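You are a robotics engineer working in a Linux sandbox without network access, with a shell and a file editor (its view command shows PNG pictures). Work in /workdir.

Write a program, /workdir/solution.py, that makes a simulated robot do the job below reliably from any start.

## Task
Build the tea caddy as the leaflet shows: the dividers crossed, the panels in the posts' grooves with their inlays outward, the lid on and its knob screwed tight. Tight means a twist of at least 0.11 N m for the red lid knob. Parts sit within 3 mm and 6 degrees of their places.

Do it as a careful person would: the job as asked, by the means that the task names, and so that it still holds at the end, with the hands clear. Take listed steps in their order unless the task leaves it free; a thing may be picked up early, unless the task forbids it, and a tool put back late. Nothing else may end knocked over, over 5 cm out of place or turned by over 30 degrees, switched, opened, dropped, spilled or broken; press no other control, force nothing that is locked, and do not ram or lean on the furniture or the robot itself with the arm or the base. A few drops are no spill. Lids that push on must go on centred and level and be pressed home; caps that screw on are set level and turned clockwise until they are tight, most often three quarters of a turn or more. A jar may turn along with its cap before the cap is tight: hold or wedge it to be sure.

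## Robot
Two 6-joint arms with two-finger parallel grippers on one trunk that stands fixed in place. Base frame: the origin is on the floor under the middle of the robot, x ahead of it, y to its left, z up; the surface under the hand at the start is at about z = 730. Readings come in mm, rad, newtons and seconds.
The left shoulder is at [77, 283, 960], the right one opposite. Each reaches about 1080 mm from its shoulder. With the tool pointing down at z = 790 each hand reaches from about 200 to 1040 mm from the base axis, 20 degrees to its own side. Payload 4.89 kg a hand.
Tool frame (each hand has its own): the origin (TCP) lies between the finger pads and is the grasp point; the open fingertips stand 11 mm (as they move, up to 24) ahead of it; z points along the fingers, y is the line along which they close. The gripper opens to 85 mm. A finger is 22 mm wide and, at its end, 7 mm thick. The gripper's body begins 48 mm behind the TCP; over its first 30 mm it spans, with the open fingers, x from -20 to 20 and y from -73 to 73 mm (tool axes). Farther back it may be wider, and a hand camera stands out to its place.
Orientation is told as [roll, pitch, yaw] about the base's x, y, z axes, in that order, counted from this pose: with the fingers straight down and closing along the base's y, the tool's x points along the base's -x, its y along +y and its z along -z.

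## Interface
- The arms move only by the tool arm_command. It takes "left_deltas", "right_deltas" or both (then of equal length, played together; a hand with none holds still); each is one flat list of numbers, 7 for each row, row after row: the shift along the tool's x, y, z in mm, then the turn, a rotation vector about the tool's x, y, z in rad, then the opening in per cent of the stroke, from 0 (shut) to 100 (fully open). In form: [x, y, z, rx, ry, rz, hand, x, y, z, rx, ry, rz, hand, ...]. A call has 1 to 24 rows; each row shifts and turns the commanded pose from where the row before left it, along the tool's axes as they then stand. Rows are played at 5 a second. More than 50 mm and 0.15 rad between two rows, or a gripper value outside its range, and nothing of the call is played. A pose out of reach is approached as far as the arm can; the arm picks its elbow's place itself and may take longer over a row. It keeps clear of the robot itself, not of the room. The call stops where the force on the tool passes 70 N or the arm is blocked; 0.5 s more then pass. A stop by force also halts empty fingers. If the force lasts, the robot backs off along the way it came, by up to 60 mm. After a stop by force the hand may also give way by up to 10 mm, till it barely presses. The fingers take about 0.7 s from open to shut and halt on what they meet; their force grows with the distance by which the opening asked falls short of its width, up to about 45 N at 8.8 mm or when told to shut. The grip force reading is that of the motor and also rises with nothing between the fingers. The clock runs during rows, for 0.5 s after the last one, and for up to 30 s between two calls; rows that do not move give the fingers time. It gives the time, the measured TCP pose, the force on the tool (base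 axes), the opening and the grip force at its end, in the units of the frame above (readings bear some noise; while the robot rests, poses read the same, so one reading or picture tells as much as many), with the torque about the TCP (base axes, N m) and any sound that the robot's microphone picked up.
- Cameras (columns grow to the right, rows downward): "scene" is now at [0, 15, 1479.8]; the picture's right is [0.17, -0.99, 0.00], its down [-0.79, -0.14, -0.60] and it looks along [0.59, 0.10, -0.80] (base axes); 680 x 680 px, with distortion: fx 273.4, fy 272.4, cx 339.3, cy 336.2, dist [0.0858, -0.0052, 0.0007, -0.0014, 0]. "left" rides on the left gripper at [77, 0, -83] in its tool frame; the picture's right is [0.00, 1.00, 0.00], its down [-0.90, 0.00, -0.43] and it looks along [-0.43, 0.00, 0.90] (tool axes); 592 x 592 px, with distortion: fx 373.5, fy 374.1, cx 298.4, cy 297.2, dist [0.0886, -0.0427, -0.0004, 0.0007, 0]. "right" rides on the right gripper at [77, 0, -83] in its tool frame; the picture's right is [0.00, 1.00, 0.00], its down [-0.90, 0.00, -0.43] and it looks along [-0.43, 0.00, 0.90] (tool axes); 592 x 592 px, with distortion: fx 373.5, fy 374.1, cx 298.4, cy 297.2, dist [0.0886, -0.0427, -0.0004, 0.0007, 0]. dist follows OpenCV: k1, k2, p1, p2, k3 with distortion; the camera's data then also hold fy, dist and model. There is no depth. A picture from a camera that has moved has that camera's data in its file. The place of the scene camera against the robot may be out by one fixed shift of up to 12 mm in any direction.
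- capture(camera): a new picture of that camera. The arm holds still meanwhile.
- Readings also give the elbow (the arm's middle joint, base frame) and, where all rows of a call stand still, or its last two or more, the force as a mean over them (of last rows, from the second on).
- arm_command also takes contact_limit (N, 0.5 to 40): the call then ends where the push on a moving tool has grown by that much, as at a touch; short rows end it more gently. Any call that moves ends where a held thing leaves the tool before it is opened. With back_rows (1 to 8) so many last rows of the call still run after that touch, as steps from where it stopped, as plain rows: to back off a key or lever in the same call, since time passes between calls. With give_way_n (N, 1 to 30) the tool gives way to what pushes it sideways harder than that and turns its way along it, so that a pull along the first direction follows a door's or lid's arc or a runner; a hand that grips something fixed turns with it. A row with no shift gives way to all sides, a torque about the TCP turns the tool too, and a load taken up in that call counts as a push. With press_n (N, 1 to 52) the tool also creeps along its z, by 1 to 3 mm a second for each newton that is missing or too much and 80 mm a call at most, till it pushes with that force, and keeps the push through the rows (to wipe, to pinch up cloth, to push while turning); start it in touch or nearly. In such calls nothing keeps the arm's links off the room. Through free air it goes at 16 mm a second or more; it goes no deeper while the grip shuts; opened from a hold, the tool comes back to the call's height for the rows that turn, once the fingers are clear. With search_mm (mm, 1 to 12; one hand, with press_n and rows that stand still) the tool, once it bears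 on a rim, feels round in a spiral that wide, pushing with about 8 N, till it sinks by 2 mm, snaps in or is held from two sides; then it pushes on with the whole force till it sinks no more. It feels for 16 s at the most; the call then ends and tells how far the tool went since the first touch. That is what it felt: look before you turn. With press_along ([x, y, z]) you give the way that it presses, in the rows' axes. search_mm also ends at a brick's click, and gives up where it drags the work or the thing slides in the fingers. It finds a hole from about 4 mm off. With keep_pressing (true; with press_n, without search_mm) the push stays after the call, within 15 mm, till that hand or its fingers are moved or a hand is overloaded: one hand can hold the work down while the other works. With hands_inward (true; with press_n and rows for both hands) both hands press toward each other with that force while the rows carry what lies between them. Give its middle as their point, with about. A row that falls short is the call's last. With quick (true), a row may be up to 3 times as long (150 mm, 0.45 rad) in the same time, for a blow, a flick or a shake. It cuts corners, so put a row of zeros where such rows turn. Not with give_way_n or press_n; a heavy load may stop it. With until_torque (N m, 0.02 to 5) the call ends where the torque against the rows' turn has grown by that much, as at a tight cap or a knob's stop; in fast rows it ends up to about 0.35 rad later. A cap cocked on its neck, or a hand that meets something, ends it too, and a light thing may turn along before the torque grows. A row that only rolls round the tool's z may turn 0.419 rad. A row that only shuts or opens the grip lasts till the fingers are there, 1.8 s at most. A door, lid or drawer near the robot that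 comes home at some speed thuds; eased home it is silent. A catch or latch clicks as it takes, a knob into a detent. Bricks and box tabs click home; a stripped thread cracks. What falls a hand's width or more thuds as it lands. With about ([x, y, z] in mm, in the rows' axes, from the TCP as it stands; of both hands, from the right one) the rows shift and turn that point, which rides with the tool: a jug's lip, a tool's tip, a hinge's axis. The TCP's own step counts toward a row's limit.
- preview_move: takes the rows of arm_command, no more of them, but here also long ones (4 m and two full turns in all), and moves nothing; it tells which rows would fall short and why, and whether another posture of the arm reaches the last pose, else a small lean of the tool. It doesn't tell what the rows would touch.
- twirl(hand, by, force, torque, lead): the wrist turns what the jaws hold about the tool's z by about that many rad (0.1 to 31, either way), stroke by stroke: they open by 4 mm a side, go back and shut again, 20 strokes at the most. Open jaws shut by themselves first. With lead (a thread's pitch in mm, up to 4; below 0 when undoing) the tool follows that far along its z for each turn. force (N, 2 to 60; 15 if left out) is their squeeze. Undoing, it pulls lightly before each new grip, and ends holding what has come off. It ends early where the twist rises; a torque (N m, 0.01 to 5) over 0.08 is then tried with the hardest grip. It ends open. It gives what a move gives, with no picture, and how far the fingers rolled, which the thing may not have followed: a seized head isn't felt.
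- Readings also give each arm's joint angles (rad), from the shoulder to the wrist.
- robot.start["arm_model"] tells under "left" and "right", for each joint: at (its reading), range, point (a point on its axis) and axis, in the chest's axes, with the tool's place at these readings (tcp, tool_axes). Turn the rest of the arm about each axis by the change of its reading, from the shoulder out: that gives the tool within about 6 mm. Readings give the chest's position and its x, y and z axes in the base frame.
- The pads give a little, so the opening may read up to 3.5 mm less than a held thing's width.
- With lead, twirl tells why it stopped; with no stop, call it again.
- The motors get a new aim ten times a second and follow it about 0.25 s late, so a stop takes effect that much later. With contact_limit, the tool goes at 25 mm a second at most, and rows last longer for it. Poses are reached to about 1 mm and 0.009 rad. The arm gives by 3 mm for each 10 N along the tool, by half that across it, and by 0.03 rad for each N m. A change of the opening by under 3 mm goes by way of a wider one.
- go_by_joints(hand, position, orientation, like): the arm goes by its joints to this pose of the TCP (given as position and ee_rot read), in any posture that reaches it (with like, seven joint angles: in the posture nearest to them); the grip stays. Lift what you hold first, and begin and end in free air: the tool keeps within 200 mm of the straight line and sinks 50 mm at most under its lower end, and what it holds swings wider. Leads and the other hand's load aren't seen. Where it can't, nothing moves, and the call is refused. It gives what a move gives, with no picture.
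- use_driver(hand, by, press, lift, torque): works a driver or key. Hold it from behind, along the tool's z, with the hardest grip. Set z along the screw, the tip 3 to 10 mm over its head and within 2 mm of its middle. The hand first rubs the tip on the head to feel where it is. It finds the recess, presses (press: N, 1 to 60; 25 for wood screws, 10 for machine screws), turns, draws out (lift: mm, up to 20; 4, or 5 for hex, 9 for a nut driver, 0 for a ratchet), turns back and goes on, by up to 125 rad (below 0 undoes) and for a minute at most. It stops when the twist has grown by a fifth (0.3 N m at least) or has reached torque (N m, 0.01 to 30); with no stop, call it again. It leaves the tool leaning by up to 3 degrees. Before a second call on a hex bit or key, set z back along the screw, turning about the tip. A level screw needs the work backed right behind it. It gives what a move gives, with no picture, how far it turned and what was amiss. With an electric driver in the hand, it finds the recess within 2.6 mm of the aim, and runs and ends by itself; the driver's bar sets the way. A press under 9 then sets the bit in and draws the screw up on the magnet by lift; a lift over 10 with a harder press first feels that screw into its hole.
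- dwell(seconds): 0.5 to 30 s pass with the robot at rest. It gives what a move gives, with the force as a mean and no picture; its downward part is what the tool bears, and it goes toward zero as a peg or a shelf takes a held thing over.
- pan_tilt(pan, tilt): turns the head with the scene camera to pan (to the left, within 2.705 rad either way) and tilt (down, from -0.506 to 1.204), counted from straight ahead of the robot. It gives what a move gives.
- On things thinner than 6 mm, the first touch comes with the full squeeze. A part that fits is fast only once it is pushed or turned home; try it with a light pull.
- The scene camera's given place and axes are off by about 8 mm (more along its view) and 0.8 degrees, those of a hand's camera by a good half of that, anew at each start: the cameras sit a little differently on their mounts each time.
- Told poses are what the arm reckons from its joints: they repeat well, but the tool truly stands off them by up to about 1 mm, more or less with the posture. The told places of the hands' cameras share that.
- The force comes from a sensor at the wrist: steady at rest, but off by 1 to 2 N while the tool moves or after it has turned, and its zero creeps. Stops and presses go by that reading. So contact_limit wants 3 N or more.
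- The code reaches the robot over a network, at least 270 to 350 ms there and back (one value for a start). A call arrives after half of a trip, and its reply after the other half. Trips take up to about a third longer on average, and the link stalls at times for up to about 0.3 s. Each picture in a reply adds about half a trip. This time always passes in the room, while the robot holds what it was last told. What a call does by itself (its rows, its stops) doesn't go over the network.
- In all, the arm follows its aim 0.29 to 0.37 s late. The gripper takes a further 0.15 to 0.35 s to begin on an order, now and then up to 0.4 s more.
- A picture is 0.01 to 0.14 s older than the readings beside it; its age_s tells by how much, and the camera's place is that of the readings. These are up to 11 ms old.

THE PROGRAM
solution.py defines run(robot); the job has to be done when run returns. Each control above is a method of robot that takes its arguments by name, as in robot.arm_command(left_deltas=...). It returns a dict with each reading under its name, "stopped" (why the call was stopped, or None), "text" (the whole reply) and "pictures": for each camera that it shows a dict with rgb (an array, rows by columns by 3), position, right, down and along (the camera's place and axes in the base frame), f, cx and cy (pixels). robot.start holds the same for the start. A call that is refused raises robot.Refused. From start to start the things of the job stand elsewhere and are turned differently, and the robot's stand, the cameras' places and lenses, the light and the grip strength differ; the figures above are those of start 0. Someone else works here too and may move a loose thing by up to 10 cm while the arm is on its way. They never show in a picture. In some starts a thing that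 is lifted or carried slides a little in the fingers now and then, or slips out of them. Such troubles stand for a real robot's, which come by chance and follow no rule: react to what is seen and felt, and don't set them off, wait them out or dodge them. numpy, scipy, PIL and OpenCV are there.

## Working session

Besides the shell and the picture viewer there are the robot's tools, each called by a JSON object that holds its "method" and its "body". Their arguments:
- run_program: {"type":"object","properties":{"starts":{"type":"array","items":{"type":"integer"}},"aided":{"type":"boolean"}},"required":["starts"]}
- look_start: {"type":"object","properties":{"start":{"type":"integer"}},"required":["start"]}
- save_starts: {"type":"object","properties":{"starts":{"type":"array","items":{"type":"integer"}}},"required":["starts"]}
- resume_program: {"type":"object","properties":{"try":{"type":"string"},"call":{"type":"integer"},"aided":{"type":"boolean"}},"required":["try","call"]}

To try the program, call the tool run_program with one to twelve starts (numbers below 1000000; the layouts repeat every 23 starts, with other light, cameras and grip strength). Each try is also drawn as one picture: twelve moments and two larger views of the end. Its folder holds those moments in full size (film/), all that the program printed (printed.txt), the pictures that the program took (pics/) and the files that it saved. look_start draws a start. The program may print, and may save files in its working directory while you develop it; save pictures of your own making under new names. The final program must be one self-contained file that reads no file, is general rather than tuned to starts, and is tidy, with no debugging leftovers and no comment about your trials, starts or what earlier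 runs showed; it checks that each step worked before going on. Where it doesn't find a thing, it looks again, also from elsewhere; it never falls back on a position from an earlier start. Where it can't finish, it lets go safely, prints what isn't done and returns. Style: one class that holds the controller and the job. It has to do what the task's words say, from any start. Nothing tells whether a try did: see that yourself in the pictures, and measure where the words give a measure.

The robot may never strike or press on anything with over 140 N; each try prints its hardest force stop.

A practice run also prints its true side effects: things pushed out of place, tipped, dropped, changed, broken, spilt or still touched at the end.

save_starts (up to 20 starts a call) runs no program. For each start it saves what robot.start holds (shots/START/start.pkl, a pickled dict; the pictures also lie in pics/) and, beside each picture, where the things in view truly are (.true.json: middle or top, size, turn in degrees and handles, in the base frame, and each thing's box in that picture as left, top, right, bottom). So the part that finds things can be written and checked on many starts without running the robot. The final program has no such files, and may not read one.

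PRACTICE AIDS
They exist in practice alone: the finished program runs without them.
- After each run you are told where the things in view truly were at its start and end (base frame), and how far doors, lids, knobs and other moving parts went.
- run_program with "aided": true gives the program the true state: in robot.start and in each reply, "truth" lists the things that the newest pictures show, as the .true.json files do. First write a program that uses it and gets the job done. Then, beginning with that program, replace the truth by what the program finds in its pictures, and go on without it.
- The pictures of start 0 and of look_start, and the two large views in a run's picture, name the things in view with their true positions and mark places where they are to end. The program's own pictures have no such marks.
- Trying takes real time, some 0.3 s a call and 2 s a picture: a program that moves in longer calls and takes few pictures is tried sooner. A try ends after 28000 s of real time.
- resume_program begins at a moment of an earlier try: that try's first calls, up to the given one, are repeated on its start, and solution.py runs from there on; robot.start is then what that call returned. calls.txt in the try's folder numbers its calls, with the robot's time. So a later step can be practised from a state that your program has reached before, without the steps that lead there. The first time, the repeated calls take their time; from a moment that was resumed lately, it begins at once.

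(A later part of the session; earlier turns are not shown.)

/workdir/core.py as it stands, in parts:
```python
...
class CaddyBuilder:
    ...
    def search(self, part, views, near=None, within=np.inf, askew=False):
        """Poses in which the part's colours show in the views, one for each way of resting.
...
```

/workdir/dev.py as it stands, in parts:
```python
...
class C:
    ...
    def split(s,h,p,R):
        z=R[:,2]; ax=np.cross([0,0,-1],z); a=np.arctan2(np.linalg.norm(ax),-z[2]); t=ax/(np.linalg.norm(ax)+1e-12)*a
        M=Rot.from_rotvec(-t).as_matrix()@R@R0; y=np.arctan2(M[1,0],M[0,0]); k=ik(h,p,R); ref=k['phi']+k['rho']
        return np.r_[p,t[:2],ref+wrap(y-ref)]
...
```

View /workdir/runs/013_start27/film.png

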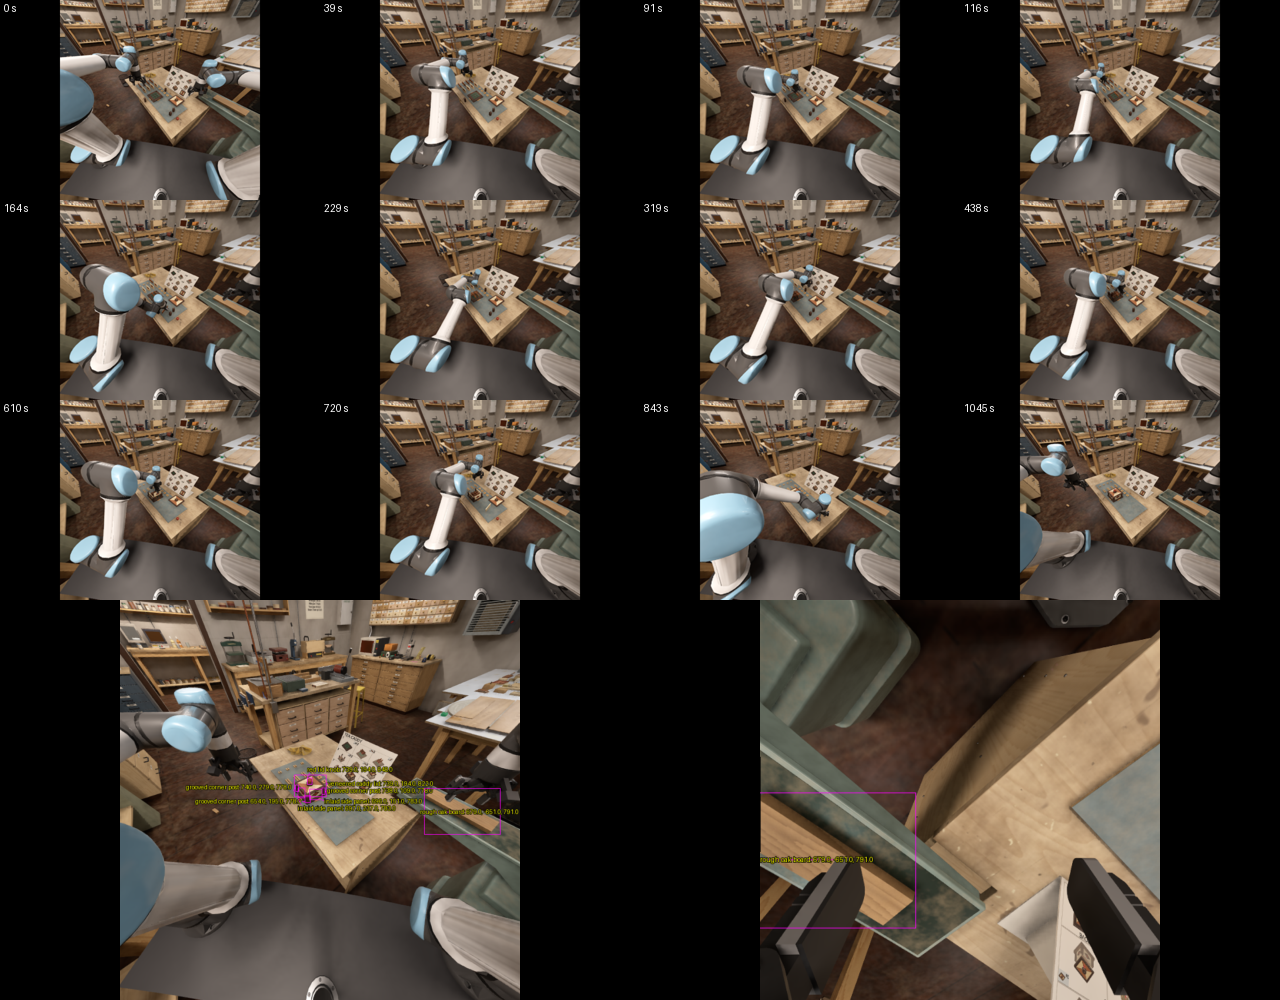

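```bash
cd /workdir; cat lg.sh; for s in 44 30 24 33 38 27; do echo "=== $s"; grep -E "MISHAP|twirl|lid test|DRAG|plan |END|stock|TRACE|Traceback" runs/013_start$s/log.txt | cut -c1-220; done
```

```text
#!/bin/bash
# lg.sh run from to
awk -v a=$2 -v b=$3 '{ if (match($0,/#[0-9]+/)) n=substr($0,RSTART+1,RLENGTH-1)+0; if (n>=a && n<=b) print }' runs/$1/log.txt | sed -E "s/ cpu[0-9]+//; s/ t[0-9]+ / /; s/\{'contact_limit': ([0-9]+)\}/L\1/; s/stopped in row ([0-9]+) .{12,14} the force on the tool changed by[ a-z]* (held|tool)/TOUCH\1 \2/; s/ gap [0-9.]+ (TOUCH|held)/ \1/; s/  +/ /g; s/\[ /[/g; s/ \]/]/g" | cut -c1-${4:-170}
=== 44
#31 t54 cpu20 stock: missing [] leaflet [ 39.86 268.49]
   #218 t339 cpu26 MISHAP Mishap('the divider does not go in')
     #580 t1071 cpu64 lid test [ 0.16 -0.09  4.6 ] [ 0.73 -0.06  0.24] TRUTH d [ 1.   0.6 -0.4] yaw 45.0 tilt 1
      #582 twirl None ['fingers rolled: 9.006', 'strokes: 4']
      #584 twirl None ['fingers rolled: 9.006', 'strokes: 4']
      #586 twirl the twist at the wrist rose to the torque asked for ['fingers rolled: 7.226', 'strokes: 5']
#609 t1237 cpu66 END []
=== 30
#31 t53 cpu19 stock: missing [] leaflet [ 38.81 291.04]
     #409 t800 cpu44 lid test [-1.23  0.54  4.09] [-0.39  0.47 -0.47] TRUTH d [0.6 0.3 0.7] yaw 180.0 tilt 0
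      #411 twirl None ['fingers rolled: 9.006', 'strokes: 4']
      #413 twirl None ['fingers rolled: 9.006', 'strokes: 4']
      #415 twirl the twist at the wrist rose to the torque asked for ['fingers rolled: 7.103', 'strokes: 5']
#438 t962 cpu46 END []
=== 24
#31 t50 cpu19 stock: missing [] leaflet [ 78.   302.86]
   #346 t690 cpu44 MISHAP Mishap('the panel does not reach its seat')
   #437 t865 cpu50 plan False 0s
     #471 t942 cpu53 lid test [-0.06 -0.07  3.98] [-0.3  -0.1   0.05] TRUTH d [ 0.5  1.1 -0.4] yaw -135.0 tilt 0
      #473 twirl None ['fingers rolled: 9.006', 'strokes: 5']
      #475 twirl None ['fingers rolled: 9.006', 'strokes: 4']
      #477 twirl the twist at the wrist rose to the torque asked for ['fingers rolled: 7.261', 'strokes: 5']
#500 t1114 cpu55 END []
=== 33
#31 t52 cpu20 stock: missing [] leaflet [-24.7  292.71]
     #444 t902 cpu55 lid test [0.34 0.07 4.11] [ 0.26 -0.71 -0.03] TRUTH d [-0.6  0.4 -1.1] yaw 45.0 tilt 1
      #446 twirl None ['fingers rolled: 9.006', 'strokes: 5']
      #448 twirl None ['fingers rolled: 9.006', 'strokes: 4']
      #450 twirl the twist at the wrist rose to the torque asked for ['fingers rolled: 7.313', 'strokes: 5']
#473 t1072 cpu58 END []
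=== 38
#31 t48 cpu18 stock: missing [] leaflet [111.05 277.34]
     #408 t730 cpu43 lid test [0.07 0.04 4.82] [-0.2   0.05 -0.  ] TRUTH d [ 0.1  0.2 -0.1] yaw -134.0 tilt 0
      #410 twirl None ['fingers rolled: 9.006', 'strokes: 4']
      #412 twirl None ['fingers rolled: 9.006', 'strokes: 4']
      #414 twirl the twist at the wrist rose to the torque asked for ['fingers rolled: 7.191', 'strokes: 5']
#435 t890 cpu46 END []
=== 27
#31 t50 cpu19 stock: missing [] leaflet [ 72.17 288.84]
   #322 t627 cpu37 MISHAP Mishap('the panel does not reach its seat')
   #359 t703 cpu40 MISHAP Mishap('the panel slipped out of the fingers')
#385 t747 cpu44 stock: missing [] leaflet [104.4 288.6]
     #452 t872 cpu48 lid test [0.13 0.41 4.47] [-0.07 -0.53  0.09] TRUTH d [-0.9  0.7  0.5] yaw 45.0 tilt 0
      #454 twirl None ['fingers rolled: 9.006', 'strokes: 5']
      #456 twirl None ['fingers rolled: 9.006', 'strokes: 4']
      #458 twirl the twist at the wrist rose to the torque asked for ['fingers rolled: 7.295', 'strokes: 5']
#480 t1045 cpu50 END []
```

```bash
cd /workdir; echo 44; ./lg.sh 013_start44 100 140 190; echo ...; ./lg.sh 013_start44 205 262 190
```

```text
44
 #101 align 4 [-0.6 -0.15 -23.96] [0.44 -0.09 0.02] foot [-0.63 -0.31] aim [-0.32 -0.68]
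 #102 play 12 L5 F [0.1, 0.3, 0.7] TOUCH5 held [-0.56 -0.05 -24.06] [0.55 0.02 0.04]
 #104 sway [0.09 0.07 -0.23 0.9 -0.47 -0.75]
 #104 track divider [-0.12 -0. -0.07] [0.02 -0.59 -0.] seen True n 118 q 0.44 TRUTH d [-1. 1.5 4.9] yaw 135.0 tilt 179
 #108 align 4 [-0.84 -0.03 -24.1] [0.4 0.17 0.03] foot [-0.79 -0.17] aim [-0.2 -0.44]
 #109 play 12 L5 F [0.4, 0.3, 0.3] TOUCH4 held [-0.84 -0.03 -24.3] [0.4 0.17 0.03]
 #111 sway [0.24 0.31 -0.37 0.68 -0.9 -0.97]
 #111 track divider [-0.25 -0.02 -0.07] [0.02 -1.17 0.] seen True n 115 q 0.45 TRUTH d [-0.9 1.6 4.3] yaw 135.0 tilt 179
 #115 align 4 [-0.92 -0.65 -23.86] [0.87 0.12 0.02] foot [-0.88 -0.95] aim [-0.68 -0.91]
 #116 play 12 L5 F [0.2, 0.3, 1.4] TOUCH4 held [-1.03 -0.58 -23.96] [0.87 0. 0.08]
 #118 sway [0.06 0.29 -0.35 1.12 -0.5 -1.32]
 #118 track divider [-0.11 -0.03 -0.05] [0.04 -1.24 -0.01] seen True n 116 q 0.45 TRUTH d [-1. 1.6 4.4] yaw 135.0 tilt 179
 #122 align 4 [-0.1 -0.95 -23.74] [-0.17 -0.08 0.2] foot [-0.13 -0.89] aim [0.04 -1.58]
 #123 play 12 L5 F [0.2, 0.4, 2.2] TOUCH5 held [-0.2 -1.13 -23.94] [-0.05 0.03 0.21]
 #125 sway [0.11 0.13 -0.42 1.48 0.17 -0.62]
 #125 track divider [-0.25 -0.01 -0.06] [0.03 -1.38 0.01] seen True n 115 q 0.44 TRUTH d [-0.8 1.3 4.6] yaw 135.0 tilt 179
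 #129 align 4 [-0.96 -0.88 -24.07] [-0.05 0.25 -0.31] foot [-0.87 -0.86] aim [-0.56 -1.24]
 #130 play 12 L5 F [-0.6, 0.2, 1.2] TOUCH4 held [-0.93 -0.85 -24.27] [0.07 0.13 -0.18]
 #132 sway [0.23 0.28 -0.42 0.69 -0.75 -0.82]
 #132 track divider [-0.26 0.04 -0.05] [0.01 -1.49 0.01] seen True n 117 q 0.44 TRUTH d [-0.6 1. 4.7] yaw 135.0 tilt 179
 #136 align 4 [-0.58 -0.78 -23.85] [0.73 -0.09 -0.14] foot [-0.62 -1.04] aim [-0.59 -1.37]
 #137 play 12 L5 F [-0.2, -0.2, 1.4] TOUCH3 held [-0.73 -0.78 -23.95] [0.73 -0.09 -0.14]
 #139 sway [0.1 0.09 -0.34 1.22 0.01 -0.41]
 #139 track divider [-0.05 -0.01 -0.04] [0.03 -1.24 -0.01] seen True n 116 q 0.43 TRUTH d [-1.3 1.3 4.7] yaw 135.0 tilt 179
...
 #206 sway [-0.5 0.07 -0.44 1.32 1.09 0.07]
 #206 track divider [-0.3 -0.03 -0.03] [0. -0.37 -0.09] seen True n 124 q 0.44 TRUTH d [-0.6 1. 1.6] yaw 134.0 tilt 180
 #208 align 2 [-0.97 -0.62 -22.24] [-0.7 -0.13 0.84] foot [-1.02 -0.37] aim [-1.05 -0.16]
 #209 play 11 L5 F [0.0, 0.0, 0.3] TOUCH5 held [-1.32 -0.41 -21.54] [-0.7 -0.13 0.9]
 #211 sway [-0.19 0.18 -0.23 1.05 0.44 -0.57]
 #211 track divider [-0.2 0.04 -0.11] [0.07 -0.31 0.07] seen True n 118 q 0.43 TRUTH d [-0.9 1.1 1.6] yaw 134.0 tilt 179
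 #215 align 4 [1.48 -0.48 -22.54] [0.58 -0.17 0.74] foot [1.42 -0.68] aim [0.96 -0.81]
 #216 play 11 L5 F [0.4, -1.2, 1.1] TOUCH5 held [1.06 -0.47 -21.54] [0.58 -0.17 0.62]
 #218 sway [-0.08 0.14 -0.68 1.16 -0.21 -1.06]
 #218 track divider [-0.29 -0.01 -0.02] [-0.02 -0.36 -0.16] seen True n 124 q 0.41 TRUTH d [-0.5 0.9 1.5] yaw 134.0 tilt 180
 #218 MISHAP Mishap('the divider does not go in')
 #221 play 29 L7 F [-0.4, -0.3, 0.7] TOUCH24 held [2.17 -0.35 -1.6] [0.07 -0.31 0.19]
 #228 recognise divider 4 [379.34 256.67 -4.95] [-108.9 143.21 0.39] up [-0. 0. -1.] seen True TRUTH d [0.3 0.6 0.3] yaw 120.0 tilt 180
 #228 pick divider [379.34 256.67 -4.95] [-108.9 143.21 0.39] final w 5.0 tcp [-0. 0. -26.] lean 0>0 roll -21>-41 reach 739>574
 #230 track divider [0.07 -0.34 0.06] [0.02 0.18 0.06] seen True n 111 q 0.33 TRUTH d [-0. 0.5 0.3] yaw 120.0 tilt 180
 #232 play 12 L7 F [-0.2, 0.5, 0.0] gap 19.0 tool [0.64 -0.33 -0.2] [0. 0.11 0.]
 #233 gap 4.8
 #236 sway [-0.11 0.06 -0.35 0.58 -0.14 -0.99]
 #236 track divider [0.13 -0.18 -0.22] [0.12 -0.1 -0.03] seen True n 108 q 0.48 TRUTH d [0.4 0.2 0.3] yaw 135.0 tilt 180
 #237 align 1 [-0.8 0.51 -73.78] [-0.42 0.06 0.04] foot [-0.78 0.66] aim [-0. 0.]
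 #238 play 6 L7 F [-0.4, -0.8, -0.3] gap 4.8 held [-0.73 0.3 -44.98] [-0.42 0.06 0.04]
 #239 sway [-0.23 -0.01 -0.34 0.69 -0.34 -0.92]
 #239 track divider [0.1 -0.1 -0.21] [0.1 -0.11 -0.03] seen True n 108 q 0.47 TRUTH d [-0.3 0.8 0.5] yaw 135.0 tilt 179
 #243 align 4 [0.11 -0.73 -42.01] [0.31 -0.27 0.05] foot [0.01 -0.84] aim [-0.17 -0.81]
 #244 play 13 L5 F [0.0, -0.3, -0.4] gap 4.8 held [0.04 -0.95 -23.41] [0.31 -0.27 0.17]
 #244 align 0 [0.04 -0.95 -23.41] [0.31 -0.27 0.17] foot [-0.06 -1.05] aim [-0.17 -0.81]
 #245 play 12 L5 F [-0.3, -0.2, 0.3] TOUCH8 held [-0.25 -0.66 -19.51] [0.31 -0.27 0.05]
 #247 sway [0.06 0.12 -0.61 1.04 0.29 -0.63]
 #247 track divider [0.08 -0.15 -0.17] [0.1 -0.14 -0.07] seen True n 107 q 0.42 TRUTH d [-0.1 0.7 0.9] yaw 135.0 tilt 180
 #248 align 1 [-0.2 -1.17 -22.49] [-0.13 -0.53 0.03] foot [-0.38 -1.13] aim [-0.35 -0.95]
 #249 play 10 L5 F [-0.4, -0.2, 0.1] gap 4.8 held [0.16 -0.96 -8.19] [-0.13 -0.53 0.03]
 #251 align 2 [-0.07 -0.03 -7.79] [-0.76 0.04 0.04] foot [-0.05 0.24] aim [-0. 0.]
 #252 play 7 L5 F [-0.4, 0.7, 0.8] gap 4.8 held [-0.14 -0.27 -0.89] [-0.7 0.04 -0.08]
 #253 play 6 L5 F [0.4, -0.4, 0.5] TOUCH5 held [-0.17 -0.27 0.11] [-0.7 -0.02 -0.08]
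 #253 seated [-0.17 -0.27 0.11] [-0.7 -0.02 -0.08]
 #257 sway [0.16 0.14 -0.23 0.94 -0.86 -0.75]
 #257 track divider [-0.26 0.27 -0.08] [-0.22 0.07 -0.07] seen True n 142 q 0.48 TRUTH d [-0. 0.8 0.3] yaw 135.0 tilt 180
 #257 check [-0.26 0.27 -0.08] [-0.22 0.07 -0.07] True
#257 == an upper divider
 #257 pick divider [-324.81 138.79 4.39] [-179.6 0.03 0.15] REST [440. 58. -5.] [127.29 -127.27 -0.] w 5.0 tcp [21. -0. -25.] lean 23>22 roll 43>-2 reach 795>438
 #259 track divider [-0.21 -0.01 0.06] [0. 0.11 -0.15] seen True n 165 q 0.37 TRUTH d [0.1 0.9 0.6] yaw -135.0 tilt 180
 #261 play 11 L7 F [-0.8, 0.2, 0.1] gap 19.0 tool [-0.69 0.77 -0.37] [0. -0. 0.]
 #262 gap 4.8
```

```bash
cd /workdir; echo 24; ./lg.sh 013_start24 325 380 190; echo 27;  ./lg.sh 013_start27 303 408 190
```

```text
24
 #328 sway [0.03 0.13 -0.45 0.71 -0.74 0.29]
 #328 track panel [-0.01 -0.07 0.41] [-0. 0.81 0.33] seen True n 70 q 0.54 TRUTH d [0.5 0.6 1.3] yaw -135.0 tilt 0
 #328 check [-0.01 -0.07 0.41] [-0. 0.81 0.33] True
#328 == a panel
 #328 pick panel [-184.74 71.06 11.94] [0.5 -0.07 -0.15] final w 7.0 tcp [0. 0. 35.] lean 1>0 roll -135>-33 reach 764>586
 #331 track panel [0.04 0.27 -0.17] [-0.07 0.06 0.08] seen True n 99 q 0.41 TRUTH d [0. 0.3 0.7] yaw -135.0 tilt 0
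 #333 play 8 L7 F [-0.2, -0.4, 0.6] gap 21.6 tool [0.49 0.35 0.2] [0. -0. -0.]
 #334 gap 6.9
 #337 sway [0.07 0.27 -0.42 -0.02 -0.35 0.49]
 #337 track panel [-0.86 -0.12 4.22] [-0.13 -0.24 0.] seen True SHIFT n 97 q 0.45 TRUTH d [0.1 1.2 4.7] yaw -45.0 tilt 0
 #338 align 1 [0.8 -0.19 79.44] [-0.13 0.41 0.08] foot [0.6 -0.26] aim [-0. 0.]
 #339 play 4 L7 F [0.5, 0.3, 0.3] gap 6.9 held [0.97 0.09 61.44] [-0.13 0.35 0.08]
 #340 sway [0.34 0.35 -0.39 -0.1 -0.64 -0.47]
 #340 track panel [-0. -0. 0.] [-0.01 0.02 0.01] seen True n 97 q 0.38 TRUTH d [0.3 0.9 5.] yaw -45.0 tilt 1
 #341 align 1 [-0.16 0.06 57.89] [0.17 0.09 0.16] foot [-0.2 0.14] aim [-0. 0.]
 #343 play 25 L5 F [0.0, 0.7, 4.9] gap 6.9 held [0.05 0.54 3.89] [0.28 -0.31 0.16]
 #344 play 9 L5 F [-0.3, 0.6, 1.4] TOUCH4 held [0.45 0.55 4.09] [0.17 -0.14 0.16]
 #345 play 9 L8 F [0.4, -0.1, 1.2] TOUCH6 held [-0.2 0.56 3.89] [0.05 -0.37 0.16]
 #346 play 9 L12 F [-0.3, 0.0, 1.3] TOUCH8 held [-0.09 0.62 3.89] [0.17 -0.31 0.16]
 #346 MISHAP Mishap('the panel does not reach its seat')
 #349 play 28 L7 F [0.1, 0.6, 1.8] TOUCH23 held [0.31 0.4 4.09] [0.39 -0.39 0.01]
 #356 recognise panel 3 [319.01 98.91 11.08] [0.16 -0.06 120.05] up [0. 0. 1.] seen True TRUTH d [0.3 0.6 -0.] yaw -15.0 tilt 0
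 #356 pick panel [319.01 98.91 11.08] [0.16 -0.06 120.05] final w 7.0 tcp [0. 0. 35.] lean 0>0 roll 19>-33 reach 631>586
 #358 track panel [-0.27 0.29 -0.05] [-0.02 0.05 -0.1] seen True n 92 q 0.42 TRUTH d [0.1 1. -0.1] yaw -15.0 tilt 0
 #360 play 8 L7 F [0.3, 0.7, 0.2] gap 21.3 tool [-0.22 -0.04 0.4] [0. 0. -0.]
 #361 gap 6.9
 #364 sway [0.28 0.25 -0.16 -0.02 -0.05 1.29]
 #364 track panel [0.15 -0.17 0.31] [0.05 -0.03 -0.04] seen True n 94 q 0.43 TRUTH d [-0. 0.1 0.4] yaw -45.0 tilt 0
 #365 align 1 [0.37 0.03 76.33] [0.81 0.15 0.06] foot [0.3 0.42] aim [-0. 0.]
 #366 play 4 L7 F [-0.2, -0.1, 0.1] gap 6.9 held [0.23 -0.4 61.53] [0.81 0.15 0.06]
 #367 sway [0.28 0.28 -0.24 0.99 -0.21 0.44]
 #367 track panel [0.15 -0.15 0.09] [0.04 0.04 -0.02] seen True n 95 q 0.40 TRUTH d [0.3 0.3 0.2] yaw -45.0 tilt 1
 #368 align 1 [0.15 -0.23 58.31] [0.66 0.3 0.11] foot [0. 0.1] aim [-0. 0.]
 #370 play 25 L5 F [0.0, -0.6, -0.2] gap 6.9 held [-0.21 0.69 1.71] [0.66 0.3 0.11]
 #371 play 6 L5 F [-0.1, 0.3, 0.4] TOUCH6 held [-0.21 0.91 -0.39] [0.66 0.19 0.11]
 #371 seated [-0.21 0.91 -0.39] [0.66 0.19 0.11]
 #375 sway [0.35 0.43 -0.49 0.75 -0.85 1.2]
 #375 track panel [-0.27 0.51 -0.02] [-0.13 0.18 0.1] seen True n 82 q 0.55 TRUTH d [-0.3 0.3 0.9] yaw -45.0 tilt 0
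 #375 check [-0.27 0.51 -0.02] [-0.13 0.18 0.1] True
#375 == a panel
 #375 pick panel [-185.35 138.93 12.02] [0.12 0.04 -0.08] REST [240. 118. 12.] [0. 0. -75.] w 7.0 tcp [4. -0. 34.] lean 15>15 roll 51>-1 reach 787>588
 #377 track panel [0.27 0.37 -0.03] [-0.13 -0.02 0.04] seen True n 112 q 0.41 TRUTH d [0.3 0.5 0.9] yaw -135.0 tilt 0
 #379 play 8 L7 F [0.3, 0.0, 0.6] gap 20.7 tool [0.98 -0.29 -0.16] [0. 0. 0.]
 #380 gap 6.9
27
 #303 sway [0.13 0.23 -0.48 0.58 -0.46 -0.38]
 #303 track panel [0.76 -0.11 -0.1] [-0.31 -0.32 -0.05] seen True n 103 q 0.58 TRUTH d [-1. 0.3 1.1] yaw -135.0 tilt 0
 #303 check [0.76 -0.11 -0.1] [-0.31 -0.32 -0.05] True
#303 == a panel
 #303 pick panel [-184.88 71.08 11.76] [0.42 -0.06 -0.12] final w 7.0 tcp [0. 0. 35.] lean 0>0 roll -135>-33 reach 764>585
 #306 track panel [-0.15 -0.02 -0.16] [-0.12 0.15 0.02] seen True n 99 q 0.44 TRUTH d [-0.9 -0.3 0.9] yaw -135.0 tilt 0
 #308 play 8 L7 F [-0.3, -0.2, 0.8] gap 20.5 tool [-0.21 0.07 0.1] [0. 0. -0.]
 #309 gap 6.8
 #312 sway [0.08 0.25 -0.34 -0.36 -0.16 0.73]
 #312 track panel [-0.73 -0.04 4.63] [0.04 -0.46 -0.05] seen True SHIFT n 90 q 0.49 TRUTH d [-1.8 0.4 4.8] yaw -45.0 tilt 0
 #313 align 1 [-0.03 0.46 77.54] [-0.83 -0.15 -0.27] foot [0.05 0.05] aim [0. 0.]
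 #314 play 4 L7 F [0.6, 0.1, 0.5] gap 6.8 held [0.18 0.39 61.44] [-0.83 -0.15 -0.27]
 #315 sway [-0.09 0.24 -0.24 -0.05 -0.11 0.69]
 #315 track panel [0.01 -0.01 -0.02] [-0.01 0.02 -0.01] seen True n 91 q 0.40 TRUTH d [-1.1 0.1 4.7] yaw -45.0 tilt 1
 #317 align 2 [0.03 -0.25 58.6] [0.2 0.34 -0.21] foot [-0.13 -0.15] aim [0. 0.]
 #319 play 25 L5 F [-1.7, 0.9, 5.6] gap 6.8 held [0.03 0.53 4.29] [0.2 -0.06 -0.2]
 #320 play 9 L5 F [0.1, -0.3, 1.8] TOUCH4 held [0.32 0.49 4.49] [0.25 0.05 -0.09]
 #321 play 9 L8 F [-0.3, 0.0, 1.0] TOUCH6 held [0.01 0.49 4.19] [0.54 -0.17 -0.21]
 #322 play 9 L12 F [-0.1, 0.2, 1.0] TOUCH8 held [0.15 0.72 4.19] [0.43 -0.17 -0.21]
 #322 MISHAP Mishap('the panel does not reach its seat')
 #325 play 28 L7 F [-0.3, -0.3, 0.6] TOUCH22 held [0.41 -0.52 4.09] [0.13 -0.16 0.22]
 #332 recognise panel 3 [279.73 -0.51 11.13] [0.04 0.13 120.36] up [-0. 0. 1.] seen True TRUTH d [-0.4 0.1 0.4] yaw -15.0 tilt 0
 #332 pick panel [279.73 -0.51 11.13] [0.04 0.13 120.36] final w 7.0 tcp [0. 0. 35.] lean 0>0 roll 15>-33 reach 532>585
 #334 track panel [-0.17 0.17 -0.04] [-0.03 0.04 0.01] seen True n 95 q 0.47 TRUTH d [-0.5 0.3 0.3] yaw -15.0 tilt 0
 #336 play 8 L7 F [0.5, 0.1, 0.0] gap 20.5 tool [0.14 -0.66 -0.3] [0. 0. -0.]
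 #337 gap 6.8
 #340 sway [-0.08 0.09 -0.2 0.84 0.15 0.97]
 #340 track panel [-1.27 -0.03 4.45] [0.19 -0.56 -0.07] seen True SHIFT n 93 q 0.46 TRUTH d [-1.3 -0.2 4.7] yaw -45.0 tilt 0
 #341 align 1 [0.87 0.7 79.33] [0.27 -0.27 0.04] foot [1. 0.84] aim [0. 0.]
 #342 play 4 L7 F [0.1, 0.2, 0.5] gap 6.8 held [0.52 0.07 61.63] [0.27 -0.27 0.04]
 #343 sway [0.07 0.23 -0.28 0.54 -0.82 0.37]
 #343 track panel [0.73 -0.07 -4.31] [0.03 0.48 -0.01] seen True SHIFT n 93 q 0.45 TRUTH d [-0.7 0.1 1.] yaw -45.0 tilt 0
 #345 align 2 [-0.12 -0.17 58.79] [0.21 0.14 -0.03] foot [-0.19 -0.06] aim [0. 0.]
 #347 play 26 L5 F [0.4, 0.2, -0.2] gap 6.8 held [-0.62 0.19 0.99] [0.21 0.14 -0.03]
 #348 play 6 L5 F [-0.1, -0.2, 0.7] TOUCH6 held [-0.06 0.4 -0.31] [0.21 0.02 -0.03]
 #348 seated [-0.06 0.4 -0.31] [0.21 0.02 -0.03]
 #352 sway [0.19 0.37 -0.62 0.95 -0.85 0.16]
 #352 track panel [-0.37 0.29 -0.06] [-0.03 0.33 0.16] seen True n 73 q 0.57 TRUTH d [-0.6 0.4 1.2] yaw -45.0 tilt 0
 #352 check [-0.37 0.29 -0.06] [-0.03 0.33 0.16] True
#352 == a panel
 #352 pick panel [-184.94 138.86 11.83] [0.15 0.05 -0.05] REST [280. -2. 12.] [0. 0. -74.95] w 7.0 tcp [4. 0. 34.] lean 15>15 roll 51>-1 reach 785>463
 #354 track panel [-0.15 0.43 -0.1] [-0.1 -0.04 0.05] seen True n 124 q 0.46 TRUTH d [-0.6 -0.5 1.] yaw -135.0 tilt 0
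 #356 play 8 L7 F [0.3, 0.0, 0.5] gap 21.3 tool [-0.2 0.07 0.06] [-0. -0. -0.]
 #357 gap 6.8
 #359 MISHAP Mishap('the panel slipped out of the fingers')
 #363 recognise panel 3 [-226.74 213.59 -2.65] [-16.42 -97.5 -123.23] up [0.39 0.89 0.25] seen False TRUTH d [268.3 51.3 -29.4] yaw 45.0 tilt 0
 #367 recognise panel 3 [-181.79 134.66 0.11] [2.18 -1.14 -63.87] up [-0. 0.04 1.] seen False TRUTH d [180.7 75.4 -26.6] yaw 45.0 tilt 0
 #385 recognise lid 1 [233.53 171.11 0.82] [0.07 0.13 -176.75] up [-0. -0. 1.] seen True TRUTH d [-0.5 0.2 1.1] yaw 48.0 tilt 0
 #385 recognise panel 1 [265.97 3.11 11.89] [-0.33 0.48 -72.77] up [-0. -0.01 1.] seen True TRUTH d [-1.1 0.2 1.1] yaw 152.0 tilt 0
 #385 recognise knob 3 [425.24 -1.18 -10.3] [0.14 0.59 91.12] up [-0. 0.01 1.] seen True TRUTH d [-0.9 0.8 0.9] yaw -164.0 tilt 0
#385 stock: missing [] leaflet [104.4 288.6]
 #389 recognise panel 2 [265.93 3.33 11.14] [0.12 -0.14 -72.6] up [0. 0. 1.] seen True TRUTH d [-0.9 0.1 0.4] yaw 152.0 tilt 0
 #389 pick panel [265.93 3.33 11.14] [0.12 -0.14 -72.6] final w 7.0 tcp [0. -0. 35.] lean 0>0 roll 0>-41 reach 537>639
 #391 track panel [-0.05 0.12 0.04] [-0.08 0.02 -0.01] seen True n 96 q 0.49 TRUTH d [-0.9 -0. 0.4] yaw 152.0 tilt 0
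 #393 play 8 L7 F [-0.3, 0.1, 0.2] gap 20.8 tool [-0.58 -0.03 -0.1] [-0. 0. 0.]
 #394 gap 6.8
 #397 sway [-0.26 0.06 -0.21 -0.28 -0.34 0.71]
 #397 track panel [-0.07 0.11 0.08] [-0.09 0.1 -0.05] seen True n 90 q 0.48 TRUTH d [-0.7 -0.2 1.1] yaw 135.0 tilt 0
 #397 align 0 [0.19 0.01 73.88] [-0.3 0.31 -0.1] foot [0.04 -0.14] aim [-0. 0.]
 #398 play 3 L7 F [0.3, 0.2, 0.3] gap 6.8 held [-0.09 -0.45 61.38] [-0.36 0.31 -0.1]
 #399 sway [-0.16 -0.05 -0.42 0.01 -0.24 0.14]
 #399 track panel [-0.07 0.11 0.13] [-0.08 0.11 -0.05] seen True n 91 q 0.43 TRUTH d [-1.4 -0.3 0.4] yaw 135.0 tilt 0
 #400 align 1 [-0.09 0.06 58.04] [0.31 -0.15 -0.07] foot [-0.02 0.2] aim [-0. 0.]
 #402 play 25 L5 F [0.3, 0.3, -0.6] gap 6.8 held [0.26 0.27 1.44] [0.31 -0.15 -0.07]
 #403 play 6 L5 F [0.7, 0.1, 0.9] TOUCH6 held [0.05 0.55 -0.36] [0.31 -0.03 -0.07]
 #403 seated [0.05 0.55 -0.36] [0.31 -0.03 -0.07]
 #407 sway [-0.24 -0.07 -0.54 -0.81 0.35 0.7]
 #407 track panel [0.37 0.68 -0.02] [-0.25 -0.22 -0.02] seen True n 125 q 0.58 TRUTH d [-1.3 -0.5 1.2] yaw 135.0 tilt 0
 #407 check [0.37 0.68 -0.02] [-0.25 -0.22 -0.02] True
#407 == the lid
```

```bash
cd /workdir; cat rl.py rp.py; ./lg.sh 013_start44 62 100 170; python3 rl.py 592 2 013_start24:337f,364f
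```

```text
import pickle,sys,os
import numpy as np,cv2
from PIL import Image
def stream(f):
    with open(f,'rb') as h:
        while True:
            try: yield pickle.load(h)
            except EOFError: return
def calls(run,keep=None):
    out=[]
    for i,c in enumerate(stream(f'/workdir/runs/{run}/calls.pkl')):
        if i==0: c=('start',{},c)
        if keep is not None and i not in keep: c[2].pop('pictures',None)
        out.append(c)
    return out
def pic(c): return list(c[2]['pictures'].values())[0]
def sheet(ims,f,cols):
    h=max(i.shape[0] for i in ims); w=max(i.shape[1] for i in ims); M=np.zeros((h*((len(ims)+cols-1)//cols),w*cols,3),np.uint8)
    for i,im in enumerate(ims): M[i//cols*h:i//cols*h+im.shape[0],i%cols*w:i%cols*w+im.shape[1]]=im
    Image.fromarray(M).save(f)
def tile(rgb,U,size,label,full=False,gain=1.5,B=None):
    if full or U is None or not len(U): c=np.array([296,296]); r=296
    else: c=(U.min(0)+U.max(0))/2; r=np.ptp(U,axis=0).max()/2+25
    s=size/(2*r); M=np.array([[-s,0,size/2+s*c[0]],[0,-s,size/2+s*c[1]]]); im=cv2.warpAffine(cv2.convertScaleAbs(rgb,alpha=gain),M,(size,size),flags=cv2.INTER_CUBIC)
    for P,col in((B,(255,0,255)),(U,(0,255,255))):
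        if P is not None:
            for u in P@M[:,:2].T+M[:,2]: cv2.circle(im,tuple(np.round(u).astype(int)),1 if s>1.5 else 0,col,-1)
    cv2.putText(im,label,(4,14),0,.5,(255,255,0),1); return im
if __name__=='__main__':
    size,cols=int(sys.argv[1]),int(sys.argv[2]); ims=[]
    for a in sys.argv[3:]:
        run,ns=a.split(':'); ns=ns.split(','); C=calls(run,{int(n.rstrip('f')) for n in ns}); F={}
        for f in stream(f'/workdir/runs/{run}/fits.pkl'):
            for n,kind,U,B in f: F[n]=U,B
        for n in ns:
            k=int(n.rstrip('f')); U,B=F.get(k,(None,None)); ims.append(tile(pic(C[k])['rgb'],U,size,run[4:]+' '+n,n[-1]=='f',B=B))
    sheet(ims,'/workdir/m1.png',cols)
import importlib, sys, types, numpy as np, cv2
cv2.setNumThreads(1)
np.set_printoptions(precision=2, suppress=True, linewidth=200)
import core as S
from rl import *
_cache={}
def load(run, keep=None):
    if run not in _cache or keep is not None:
        _cache[run]=(calls(run,keep), {s[0]:s for s in stream(f'/workdir/runs/{run}/state.pkl')})
    return _cache[run]
def replay(run,n,by_base=False,data=None):
    C,St=data or load(run,{n})
    _,side,mount,base,leaf,tint,parts=St[n][:7]
    k=n
    while 'left_position' not in C[k][2]: k-=1
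    rb=types.SimpleNamespace(start=C[k][2], capture=lambda camera: C[n][2])
    b=S.CaddyBuilder(rb); b.side,b.mount,b.base.pose,b.leaflet.pose,b.board_tint=side,mount,base,leaf,tint
    for p,(kind,pose,held,fg,step) in zip(b.parts,parts):
        p.pose=pose; p.step=next((s for s in S.STEPS if s.name==step),None)
        if held: b.held=p; p.first_grip=p.grip=fg; p.width=b.gap
    v=b.look(by_base); v.n=n; b.truth=C[n][2].get('truth')
    return b,v
def rel(T,G):
    D=S.inv(G)@T; return '%s %s'%(D[:3,3].round(2),(S.turn_of(D)/S.DEGREE).round(2))
def rect(v,pose,xs,zs,y=0,s=12):
    X,Zz=np.meshgrid(np.arange(*xs,1/s),np.arange(zs[1],zs[0],-1/s))
    P=S.placed(pose,np.stack([X,0*X+y,Zz],-1).reshape(-1,3)); U=S.project(v,P).reshape(*X.shape,2)
    return cv2.remap(v.image,U.astype(np.float32),None,cv2.INTER_CUBIC)
 #63 align 3 [0.09 0.08 7.46] [0.04 0.41 -0.1] foot [-0.06 0.09] aim [0. 0.]
 #64 play 6 L5 F [-0.5, -0.4, 0.2] gap 4.8 held [0.02 0.29 1.66] [0.04 0.41 -0.1]
 #65 play 6 L5 F [0.2, 0.1, 0.8] TOUCH6 held [0.15 0.29 -0.04] [0.04 0.12 -0.22]
 #65 seated [0.15 0.29 -0.04] [0.04 0.12 -0.22]
 #69 sway [0.1 0.08 -0.43 -0.66 -0.29 0.1]
 #69 track divider [-0.16 0.4 -0.05] [0.3 -0.07 -0.23] seen True n 191 q 0.49 TRUTH d [1.1 0.6 0.2] yaw -135.0 tilt 0
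 #69 check [-0.16 0.4 -0.05] [0.3 -0.07 -0.23] True
#69 == an upper divider
 #69 pick divider [-324.66 70.71 4.47] [-179.66 0.1 -0.03] final w 5.0 tcp [2. 0. -26.] lean 7>8 roll 38>-43 reach 792>543
 #71 track divider [-0.27 -0.28 0.11] [-0.07 0.09 -0.22] seen True n 152 q 0.41 TRUTH d [0.1 0.8 0.6] yaw -135.0 tilt 180
 #73 play 11 L7 F [0.5, 0.7, 1.2] gap 19.0 tool [0.21 0.43 0.47] [-0. -0. -0.]
 #74 gap 4.8
 #77 sway [0.25 0.13 -0.24 -0.04 -0.14 -0.46]
 #77 track divider [-0.25 -0.16 0.01] [0.17 0.53 -0.01] seen True n 124 q 0.40 TRUTH d [-0.1 1.1 1.] yaw 135.0 tilt 179
 #78 align 1 [0.33 -0.48 -72.38] [-0.26 -0.32 -0.04] foot [0.22 -0.39] aim [-0. 0.]
 #79 play 6 L7 F [-0.1, 0.3, -0.1] gap 4.8 held [-0.02 -0.13 -45.68] [-0.26 -0.32 -0.04]
 #80 sway [-0.14 0.24 -0.34 0.17 -0.09 0.12]
 #80 track divider [1.19 -0.22 -4.71] [0.07 -0.45 0.06] seen True SHIFT n 122 q 0.48 TRUTH d [-0.5 1.9 5.8] yaw 135.0 tilt 179
 #82 align 2 [-0.13 0.07 -42.67] [0.01 0.14 0.05] foot [-0.08 0.07] aim [-0.18 0.13]
 #83 play 12 L5 F [0.0, 0.3, 0.7] TOUCH12 held [-1.05 0. -24.97] [0.01 0.14 0.05]
 #87 align 4 [-0.46 0.32 -24.57] [-0.28 0.03 -0.04] foot [-0.45 0.41] aim [-0.18 0.13]
 #88 play 11 L5 F [-0.4, 0.8, 1.3] TOUCH5 held [-0.27 0.08 -24.67] [-0.39 0.15 -0.05]
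 #90 sway [0.16 0.33 -0.39 1.55 -0.13 -0.45]
 #90 track divider [-0.09 -0.03 -0.05] [0.04 -0.67 0.01] seen True n 116 q 0.42 TRUTH d [-0.8 1.3 5.] yaw 135.0 tilt 179
 #94 align 4 [-0.94 0.19 -24.32] [-0.01 0.61 0.12] foot [-0.72 0.19] aim [-0.35 -0.02]
 #95 play 12 L5 F [-0.7, -0.2, 1.4] TOUCH4 held [-0.44 0.04 -24.42] [-0.19 0.61 0.1]
 #97 sway [0.01 0.47 -0.37 1.85 -0.01 -0.61]
 #97 track divider [-0.37 -0.04 -0.11] [0.01 -0.21 -0.01] seen True n 118 q 0.39 TRUTH d [-0.6 1.4 5.1] yaw 135.0 tilt 179
```

View /workdir/m1.png

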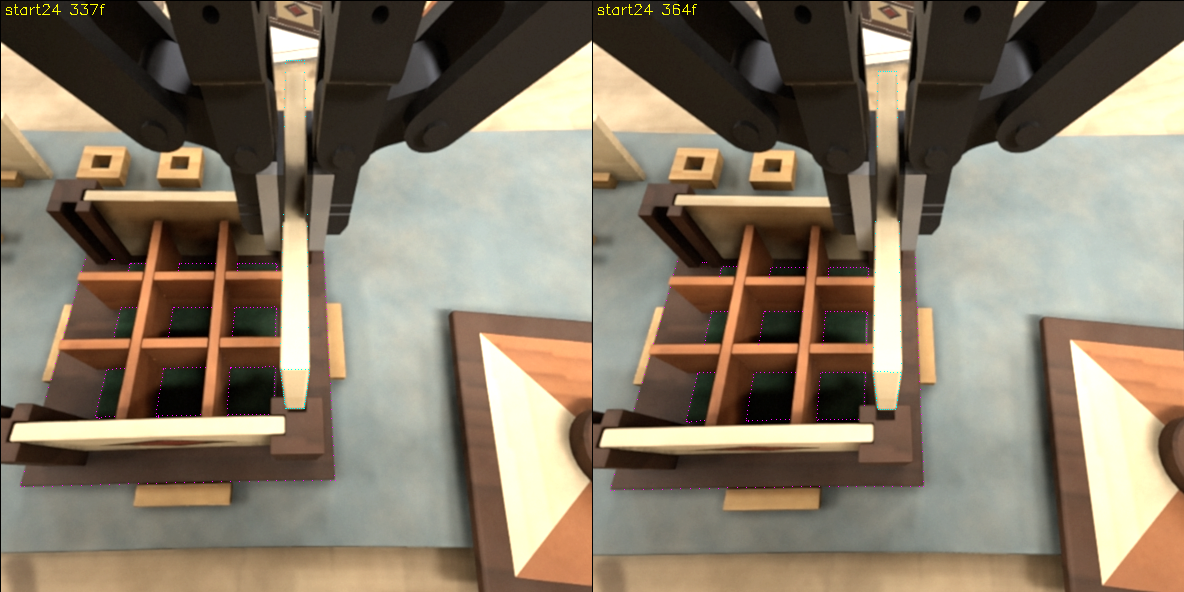

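```bash
cd /workdir; grep -H SHIFT runs/01[123]_*/log.txt | sed -E 's/runs\///; s/\/log.txt: +/ /; s/ t[0-9]+ cpu[0-9]+ track//; s/ +/ /g; s/seen True SHIFT//; s/yaw.*tilt/tilt/' | cut -c1-150
```

```text
012_start0 #186 divider [-1.5 0.1 1. ] [ 0.02 -0.13 -0. ]  n 96 q 0.50 TRUTH d [ 0.8 -0.5 0.2] tilt 180
012_start0 #411 panel [-0.51 -0.08 -1.45] [-0.01 0.39 -0.02]  n 93 q 0.46 TRUTH d [ 0.4 -0.5 0.4] tilt 0
012_start0 #419 panel [-0.09 -0.48 -0.85] [-0.86 0.31 0.05]  n 108 q 0.57 TRUTH d [ 1.6 -0.7 -0.2] tilt 0
012_start0 #454 knob [-0.02 0.32 -7.63] [ 0.05 -0.96 0.02]  n 95 q 0.48 TRUTH d [-6.8 3.5 0.7] tilt 88
012_start0 #512 lid [-0.37 -0.41 -0.03] [ -0.09 0.05 -13.92]  n 340 q 0.43 TRUTH d [ 0.8 -1. -0.6] tilt 0
012_start10 #130 divider [-0.07 0.03 3.6 ] [ 0.02 -8.51 0.03]  n 52 q 0.37 TRUTH d [-0.5 -0.2 -2.5] tilt 179
012_start10 #136 divider [-0.69 0.33 -5.5 ] [ 0.02 -1.14 -0.04]  n 57 q 0.31 TRUTH d [-0.5 -0.3 -0.8] tilt 178
012_start10 #183 post [ 0.07 0.02 -2.8 ] [ 0.48 0.04 -0.01]  n 130 q 0.45 TRUTH d [0.3 0.5 0.2] tilt 0
012_start10 #374 panel [0.49 0.12 0.34] [-0.96 0.51 -0.18]  n 132 q 0.55 TRUTH d [ 0.1 -0.1 0.6] tilt 0
012_start10 #382 panel [-1.26 0.17 -0.9 ] [-0.1 0.73 -0.01]  n 98 q 0.34 TRUTH d [ 0.8 -0.5 -0.9] tilt 0
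012_start10 #438 lid [ 0.09 -0.79 -0.43] [-0.58 -0.27 0.14]  n 388 q 0.42 TRUTH d [ 0.7 0.1 -0.4] tilt 0
012_start10 #450 knob [-2.26 2.06 3.62] [ 0.9 0.88 -0. ]  n 56 q 0.38 TRUTH d [-2.1 0.3 2.6] tilt 1
012_start10 #531 knob [-0.29 0.27 0.99] [ 0.84 0.84 -0. ]  n 67 q 0.42 TRUTH d [-1. 1.6 2.5] tilt 1
012_start15 #110 divider [ 4.91 -0.12 -2.36] [ 0. 1.15 -0.01]  n 92 q 0.36 TRUTH d [-3.7 0.7 9.5] tilt 174
012_start15 #113 divider [ 5.42 -0.16 2.9 ] [-0.05 5.41 -0.08]  n 27 q 0.32 TRUTH d [-10. 2.2 5.7] tilt 177
012_start15 #121 divider [ 0.41 -0.1 -2.42] [0.01 5.52 0.02]  n 92 q 0.37 TRUTH d [-10.2 2.7 6.5] tilt 180
012_start15 #132 divider [-8.2 0.42 3.38] [ 0. -1.41 -0.07]  n 88 q 0.47 TRUTH d [-0.4 0.9 2.9] tilt 179
012_start21 #77 divider [-0.09 0.12 2.92] [-0.13 -0.19 -0.04]  n 135 q 0.41 TRUTH d [ 0.1 -0.6 1.7] tilt 180
012_start21 #101 divider [0.17 0.06 5.05] [-0.08 3.59 -0.06]  n 129 q 0.41 TRUTH d [-0.6 0.7 0.6] tilt 176
012_start4 #166 post [-0.22 0.24 -4.17] [-0.25 -0.05 0.01]  n 126 q 0.44 TRUTH d [ 0.5 -0.3 1.5] tilt 0
012_start4 #238 post [-0.21 0.77 -3.13] [-0.49 -0.11 0.01]  n 125 q 0.44 TRUTH d [ 0.2 -0.9 -0.5] tilt 1
012_start4 #257 panel [-0.05 0.05 -4.06] [-0.06 -0.29 0.09]  n 99 q 0.48 TRUTH d [ 0. -0. 1.5] tilt 0
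012_start4 #385 knob [-2.05 2. 3.71] [0.55 0.53 0. ]  n 52 q 0.33 TRUTH d [-2.3 -0.2 3.5] tilt 3
012_start4 #461 knob [-0.14 0.18 0.2 ] [ 1.72 1.72 -0. ]  n 69 q 0.37 TRUTH d [-2.2 0.8 3.9] tilt 1
012_start7 #332 panel [-1.08 0.42 0.43] [-0.69 0.58 -0.25]  n 128 q 0.57 TRUTH d [ 0.3 -0.6 0.8] tilt 0
012_start7 #427 knob [-2.7 1.3 3.17] [1.27 2.17 0. ]  n 70 q 0.38 TRUTH d [-2.3 -0.5 3.1] tilt 1
013_start24 #337 panel [-0.86 -0.12 4.22] [-0.13 -0.24 0. ]  n 97 q 0.45 TRUTH d [0.1 1.2 4.7] tilt 0
013_start24 #480 lid [ 0.51 -0.57 -0.07] [ -0.34 -0.2 -12.16]  n 345 q 0.39 TRUTH d [-0.3 1.1 -0.4] tilt 0
013_start27 #60 divider [-0.24 0.11 -2.58] [ 0.02 0.48 -0.07]  n 147 q 0.44 TRUTH d [-1.4 -0.7 0.8] tilt 0
013_start27 #239 post [-0.05 0.92 -4.49] [-0.17 0.03 -0.01]  n 118 q 0.44 TRUTH d [-1.5 -0.7 0.4] tilt 0
013_start27 #312 panel [-0.73 -0.04 4.63] [ 0.04 -0.46 -0.05]  n 90 q 0.49 TRUTH d [-1.8 0.4 4.8] tilt 0
013_start27 #340 panel [-1.27 -0.03 4.45] [ 0.19 -0.56 -0.07]  n 93 q 0.46 TRUTH d [-1.3 -0.2 4.7] tilt 0
013_start27 #343 panel [ 0.73 -0.07 -4.31] [ 0.03 0.48 -0.01]  n 93 q 0.45 TRUTH d [-0.7 0.1 1. ] tilt 0
013_start27 #461 lid [ 0.09 -1.35 -0.71] [ -0.2 0.12 -11.07]  n 351 q 0.43 TRUTH d [-1. -0.6 0.3] tilt 0
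013_start30 #418 lid [-0.31 0.29 0.44] [-0.09 -0.07 -8.39]  n 356 q 0.40 TRUTH d [0.2 1.1 2.1] tilt 0
013_start33 #285 post [ 0.06 1.2 -1.43] [-1.15 0.24 -0.05]  n 120 q 0.38 TRUTH d [-1.2 -0.6 -1.6] tilt 1
013_start33 #308 panel [0.77 0.08 5.17] [ 0.02 -0.6 -0.06]  n 95 q 0.45 TRUTH d [0.3 0.5 5.1] tilt 0
013_start33 #311 panel [-0.87 -0.02 -4.61] [ 0.02 -0.54 -0.01]  n 96 q 0.48 TRUTH d [-0.6 -0.1 0.6] tilt 0
013_start33 #321 panel [-0.46 -0.13 -1.64] [-0.99 1.16 -0.11]  n 124 q 0.56 TRUTH d [-1.3 -1.2 -1.6] tilt 0
013_start33 #453 lid [-0.78 -0.13 0.84] [ -0.09 -0.2 -13.45]  n 355 q 0.37 TRUTH d [ 0. -1. -0.4] tilt 0
013_start38 #417 lid [-0.1 -0.3 0.18] [ -0.33 0.03 -11.12]  n 337 q 0.45 TRUTH d [-0.4 0.7 0.3] tilt 0
013_start44 #80 divider [ 1.19 -0.22 -4.71] [ 0.07 -0.45 0.06]  n 122 q 0.48 TRUTH d [-0.5 1.9 5.8] tilt 179
013_start44 #195 divider [-0.52 -0.01 1.69] [ 0.17 3.26 -0.09]  n 127 q 0.47 TRUTH d [-0.1 1.4 1.5] tilt 176
013_start44 #516 panel [ 0.54 -0.88 0.04] [-1.14 0.06 0.12]  n 128 q 0.56 TRUTH d [ 0.5 -0.1 0.3] tilt 0
013_start44 #589 lid [ 0.3 0.31 -0.17] [ 0.28 -0.16 -9.31]  n 335 q 0.44 TRUTH d [ 0.1 0.9 -0.2] tilt 0
```

```bash
cd /workdir; cat > t17.py <<'E'
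import re,glob,sys,numpy as np
for f in sorted(glob.glob('runs/01[3-9]_*/log.txt')):
    run=f.split('/')[1]; out=[]
    for l in open(f):
        m=re.search(r'#(\d+).* track (\w+) .*TRUTH d \[(.*?)\]',l)
        if m:
            d=np.array(m[3].split(),float)
            if abs(d[2]-.4)>1.8 or np.hypot(*d[:2])>2.2: out.append('%s:%s%s%s'%(m[1],m[2][:3],'*'*('SHIFT' in l),d))
    print(run,' '.join(out))
E
python3 t17.py; for s in 44 30 24 33 38 27; do grep -c "L5\|'contact_limit': 5" runs/013_start$s/log.txt; done; for s in 44 30 24 33 38 27; do grep -E "== |END" runs/013_start$s/log.txt | sed -E 's/#([0-9]+) t([0-9]+).*/\2/' | tr '\n' ' '; echo; done
```

```text
013_start24 60:div[-0.7 -0.2  2.2] 337:pan*[0.1 1.2 4.7] 340:pan[0.3 0.9 5. ]
013_start27 312:pan*[-1.8  0.4  4.8] 315:pan[-1.1  0.1  4.7] 340:pan*[-1.3 -0.2  4.7]
013_start30 57:div[-0.3  1.4  2.2] 91:div[0.1 1.3 2.3] 170:div[0.  0.8 2.2] 195:pos[0.  1.6 2.9] 219:pos[-0.   0.6  2.3] 221:pos[0.3 0.6 2.2] 313:pan[0.2 1.1 2.4] 316:pan[0.2 1.1 2.5] 335:pan[0.3 1.1 2.2] 437:lid[0.2 0.9 2.2]
013_start33 285:pos*[-1.2 -0.6 -1.6] 308:pan*[0.3 0.5 5.1] 321:pan*[-1.3 -1.2 -1.6]
013_start38 
013_start44 80:div*[-0.5  1.9  5.8] 90:div[-0.8  1.3  5. ] 97:div[-0.6  1.4  5.1] 104:div[-1.   1.5  4.9] 111:div[-0.9  1.6  4.3] 118:div[-1.   1.6  4.4] 125:div[-0.8  1.3  4.6] 132:div[-0.6  1.   4.7] 139:div[-1.3  1.3  4.7] 144:div[-0.5  0.9  4.8] 148:div[-0.6  1.3  4.8] 155:div[-1.2  1.8  4.6] 159:div[-0.6  1.8  4.6] 166:div[-0.9  1.1  4.1] 173:div[-0.7  1.3  4.2] 178:div[-0.9  1.6  3.7] 185:div[-0.8  1.7  4. ] 189:div[-0.4  1.2  3.8]
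59
34
42
38
39
38
54 107 142 416 515 559 600 690 833 875 915 957 993 1033 1208 1237 
53 145 215 300 381 425 463 510 554 606 641 676 716 760 934 962 
50 102 135 224 342 382 428 476 571 612 651 748 822 865 1085 1114 
52 110 144 261 346 388 435 520 611 660 700 742 821 865 1042 1072 
48 99 130 194 279 319 364 416 505 543 580 622 656 698 866 890 
50 106 140 218 312 357 396 442 496 543 586 685 792 835 1016 1045 
```

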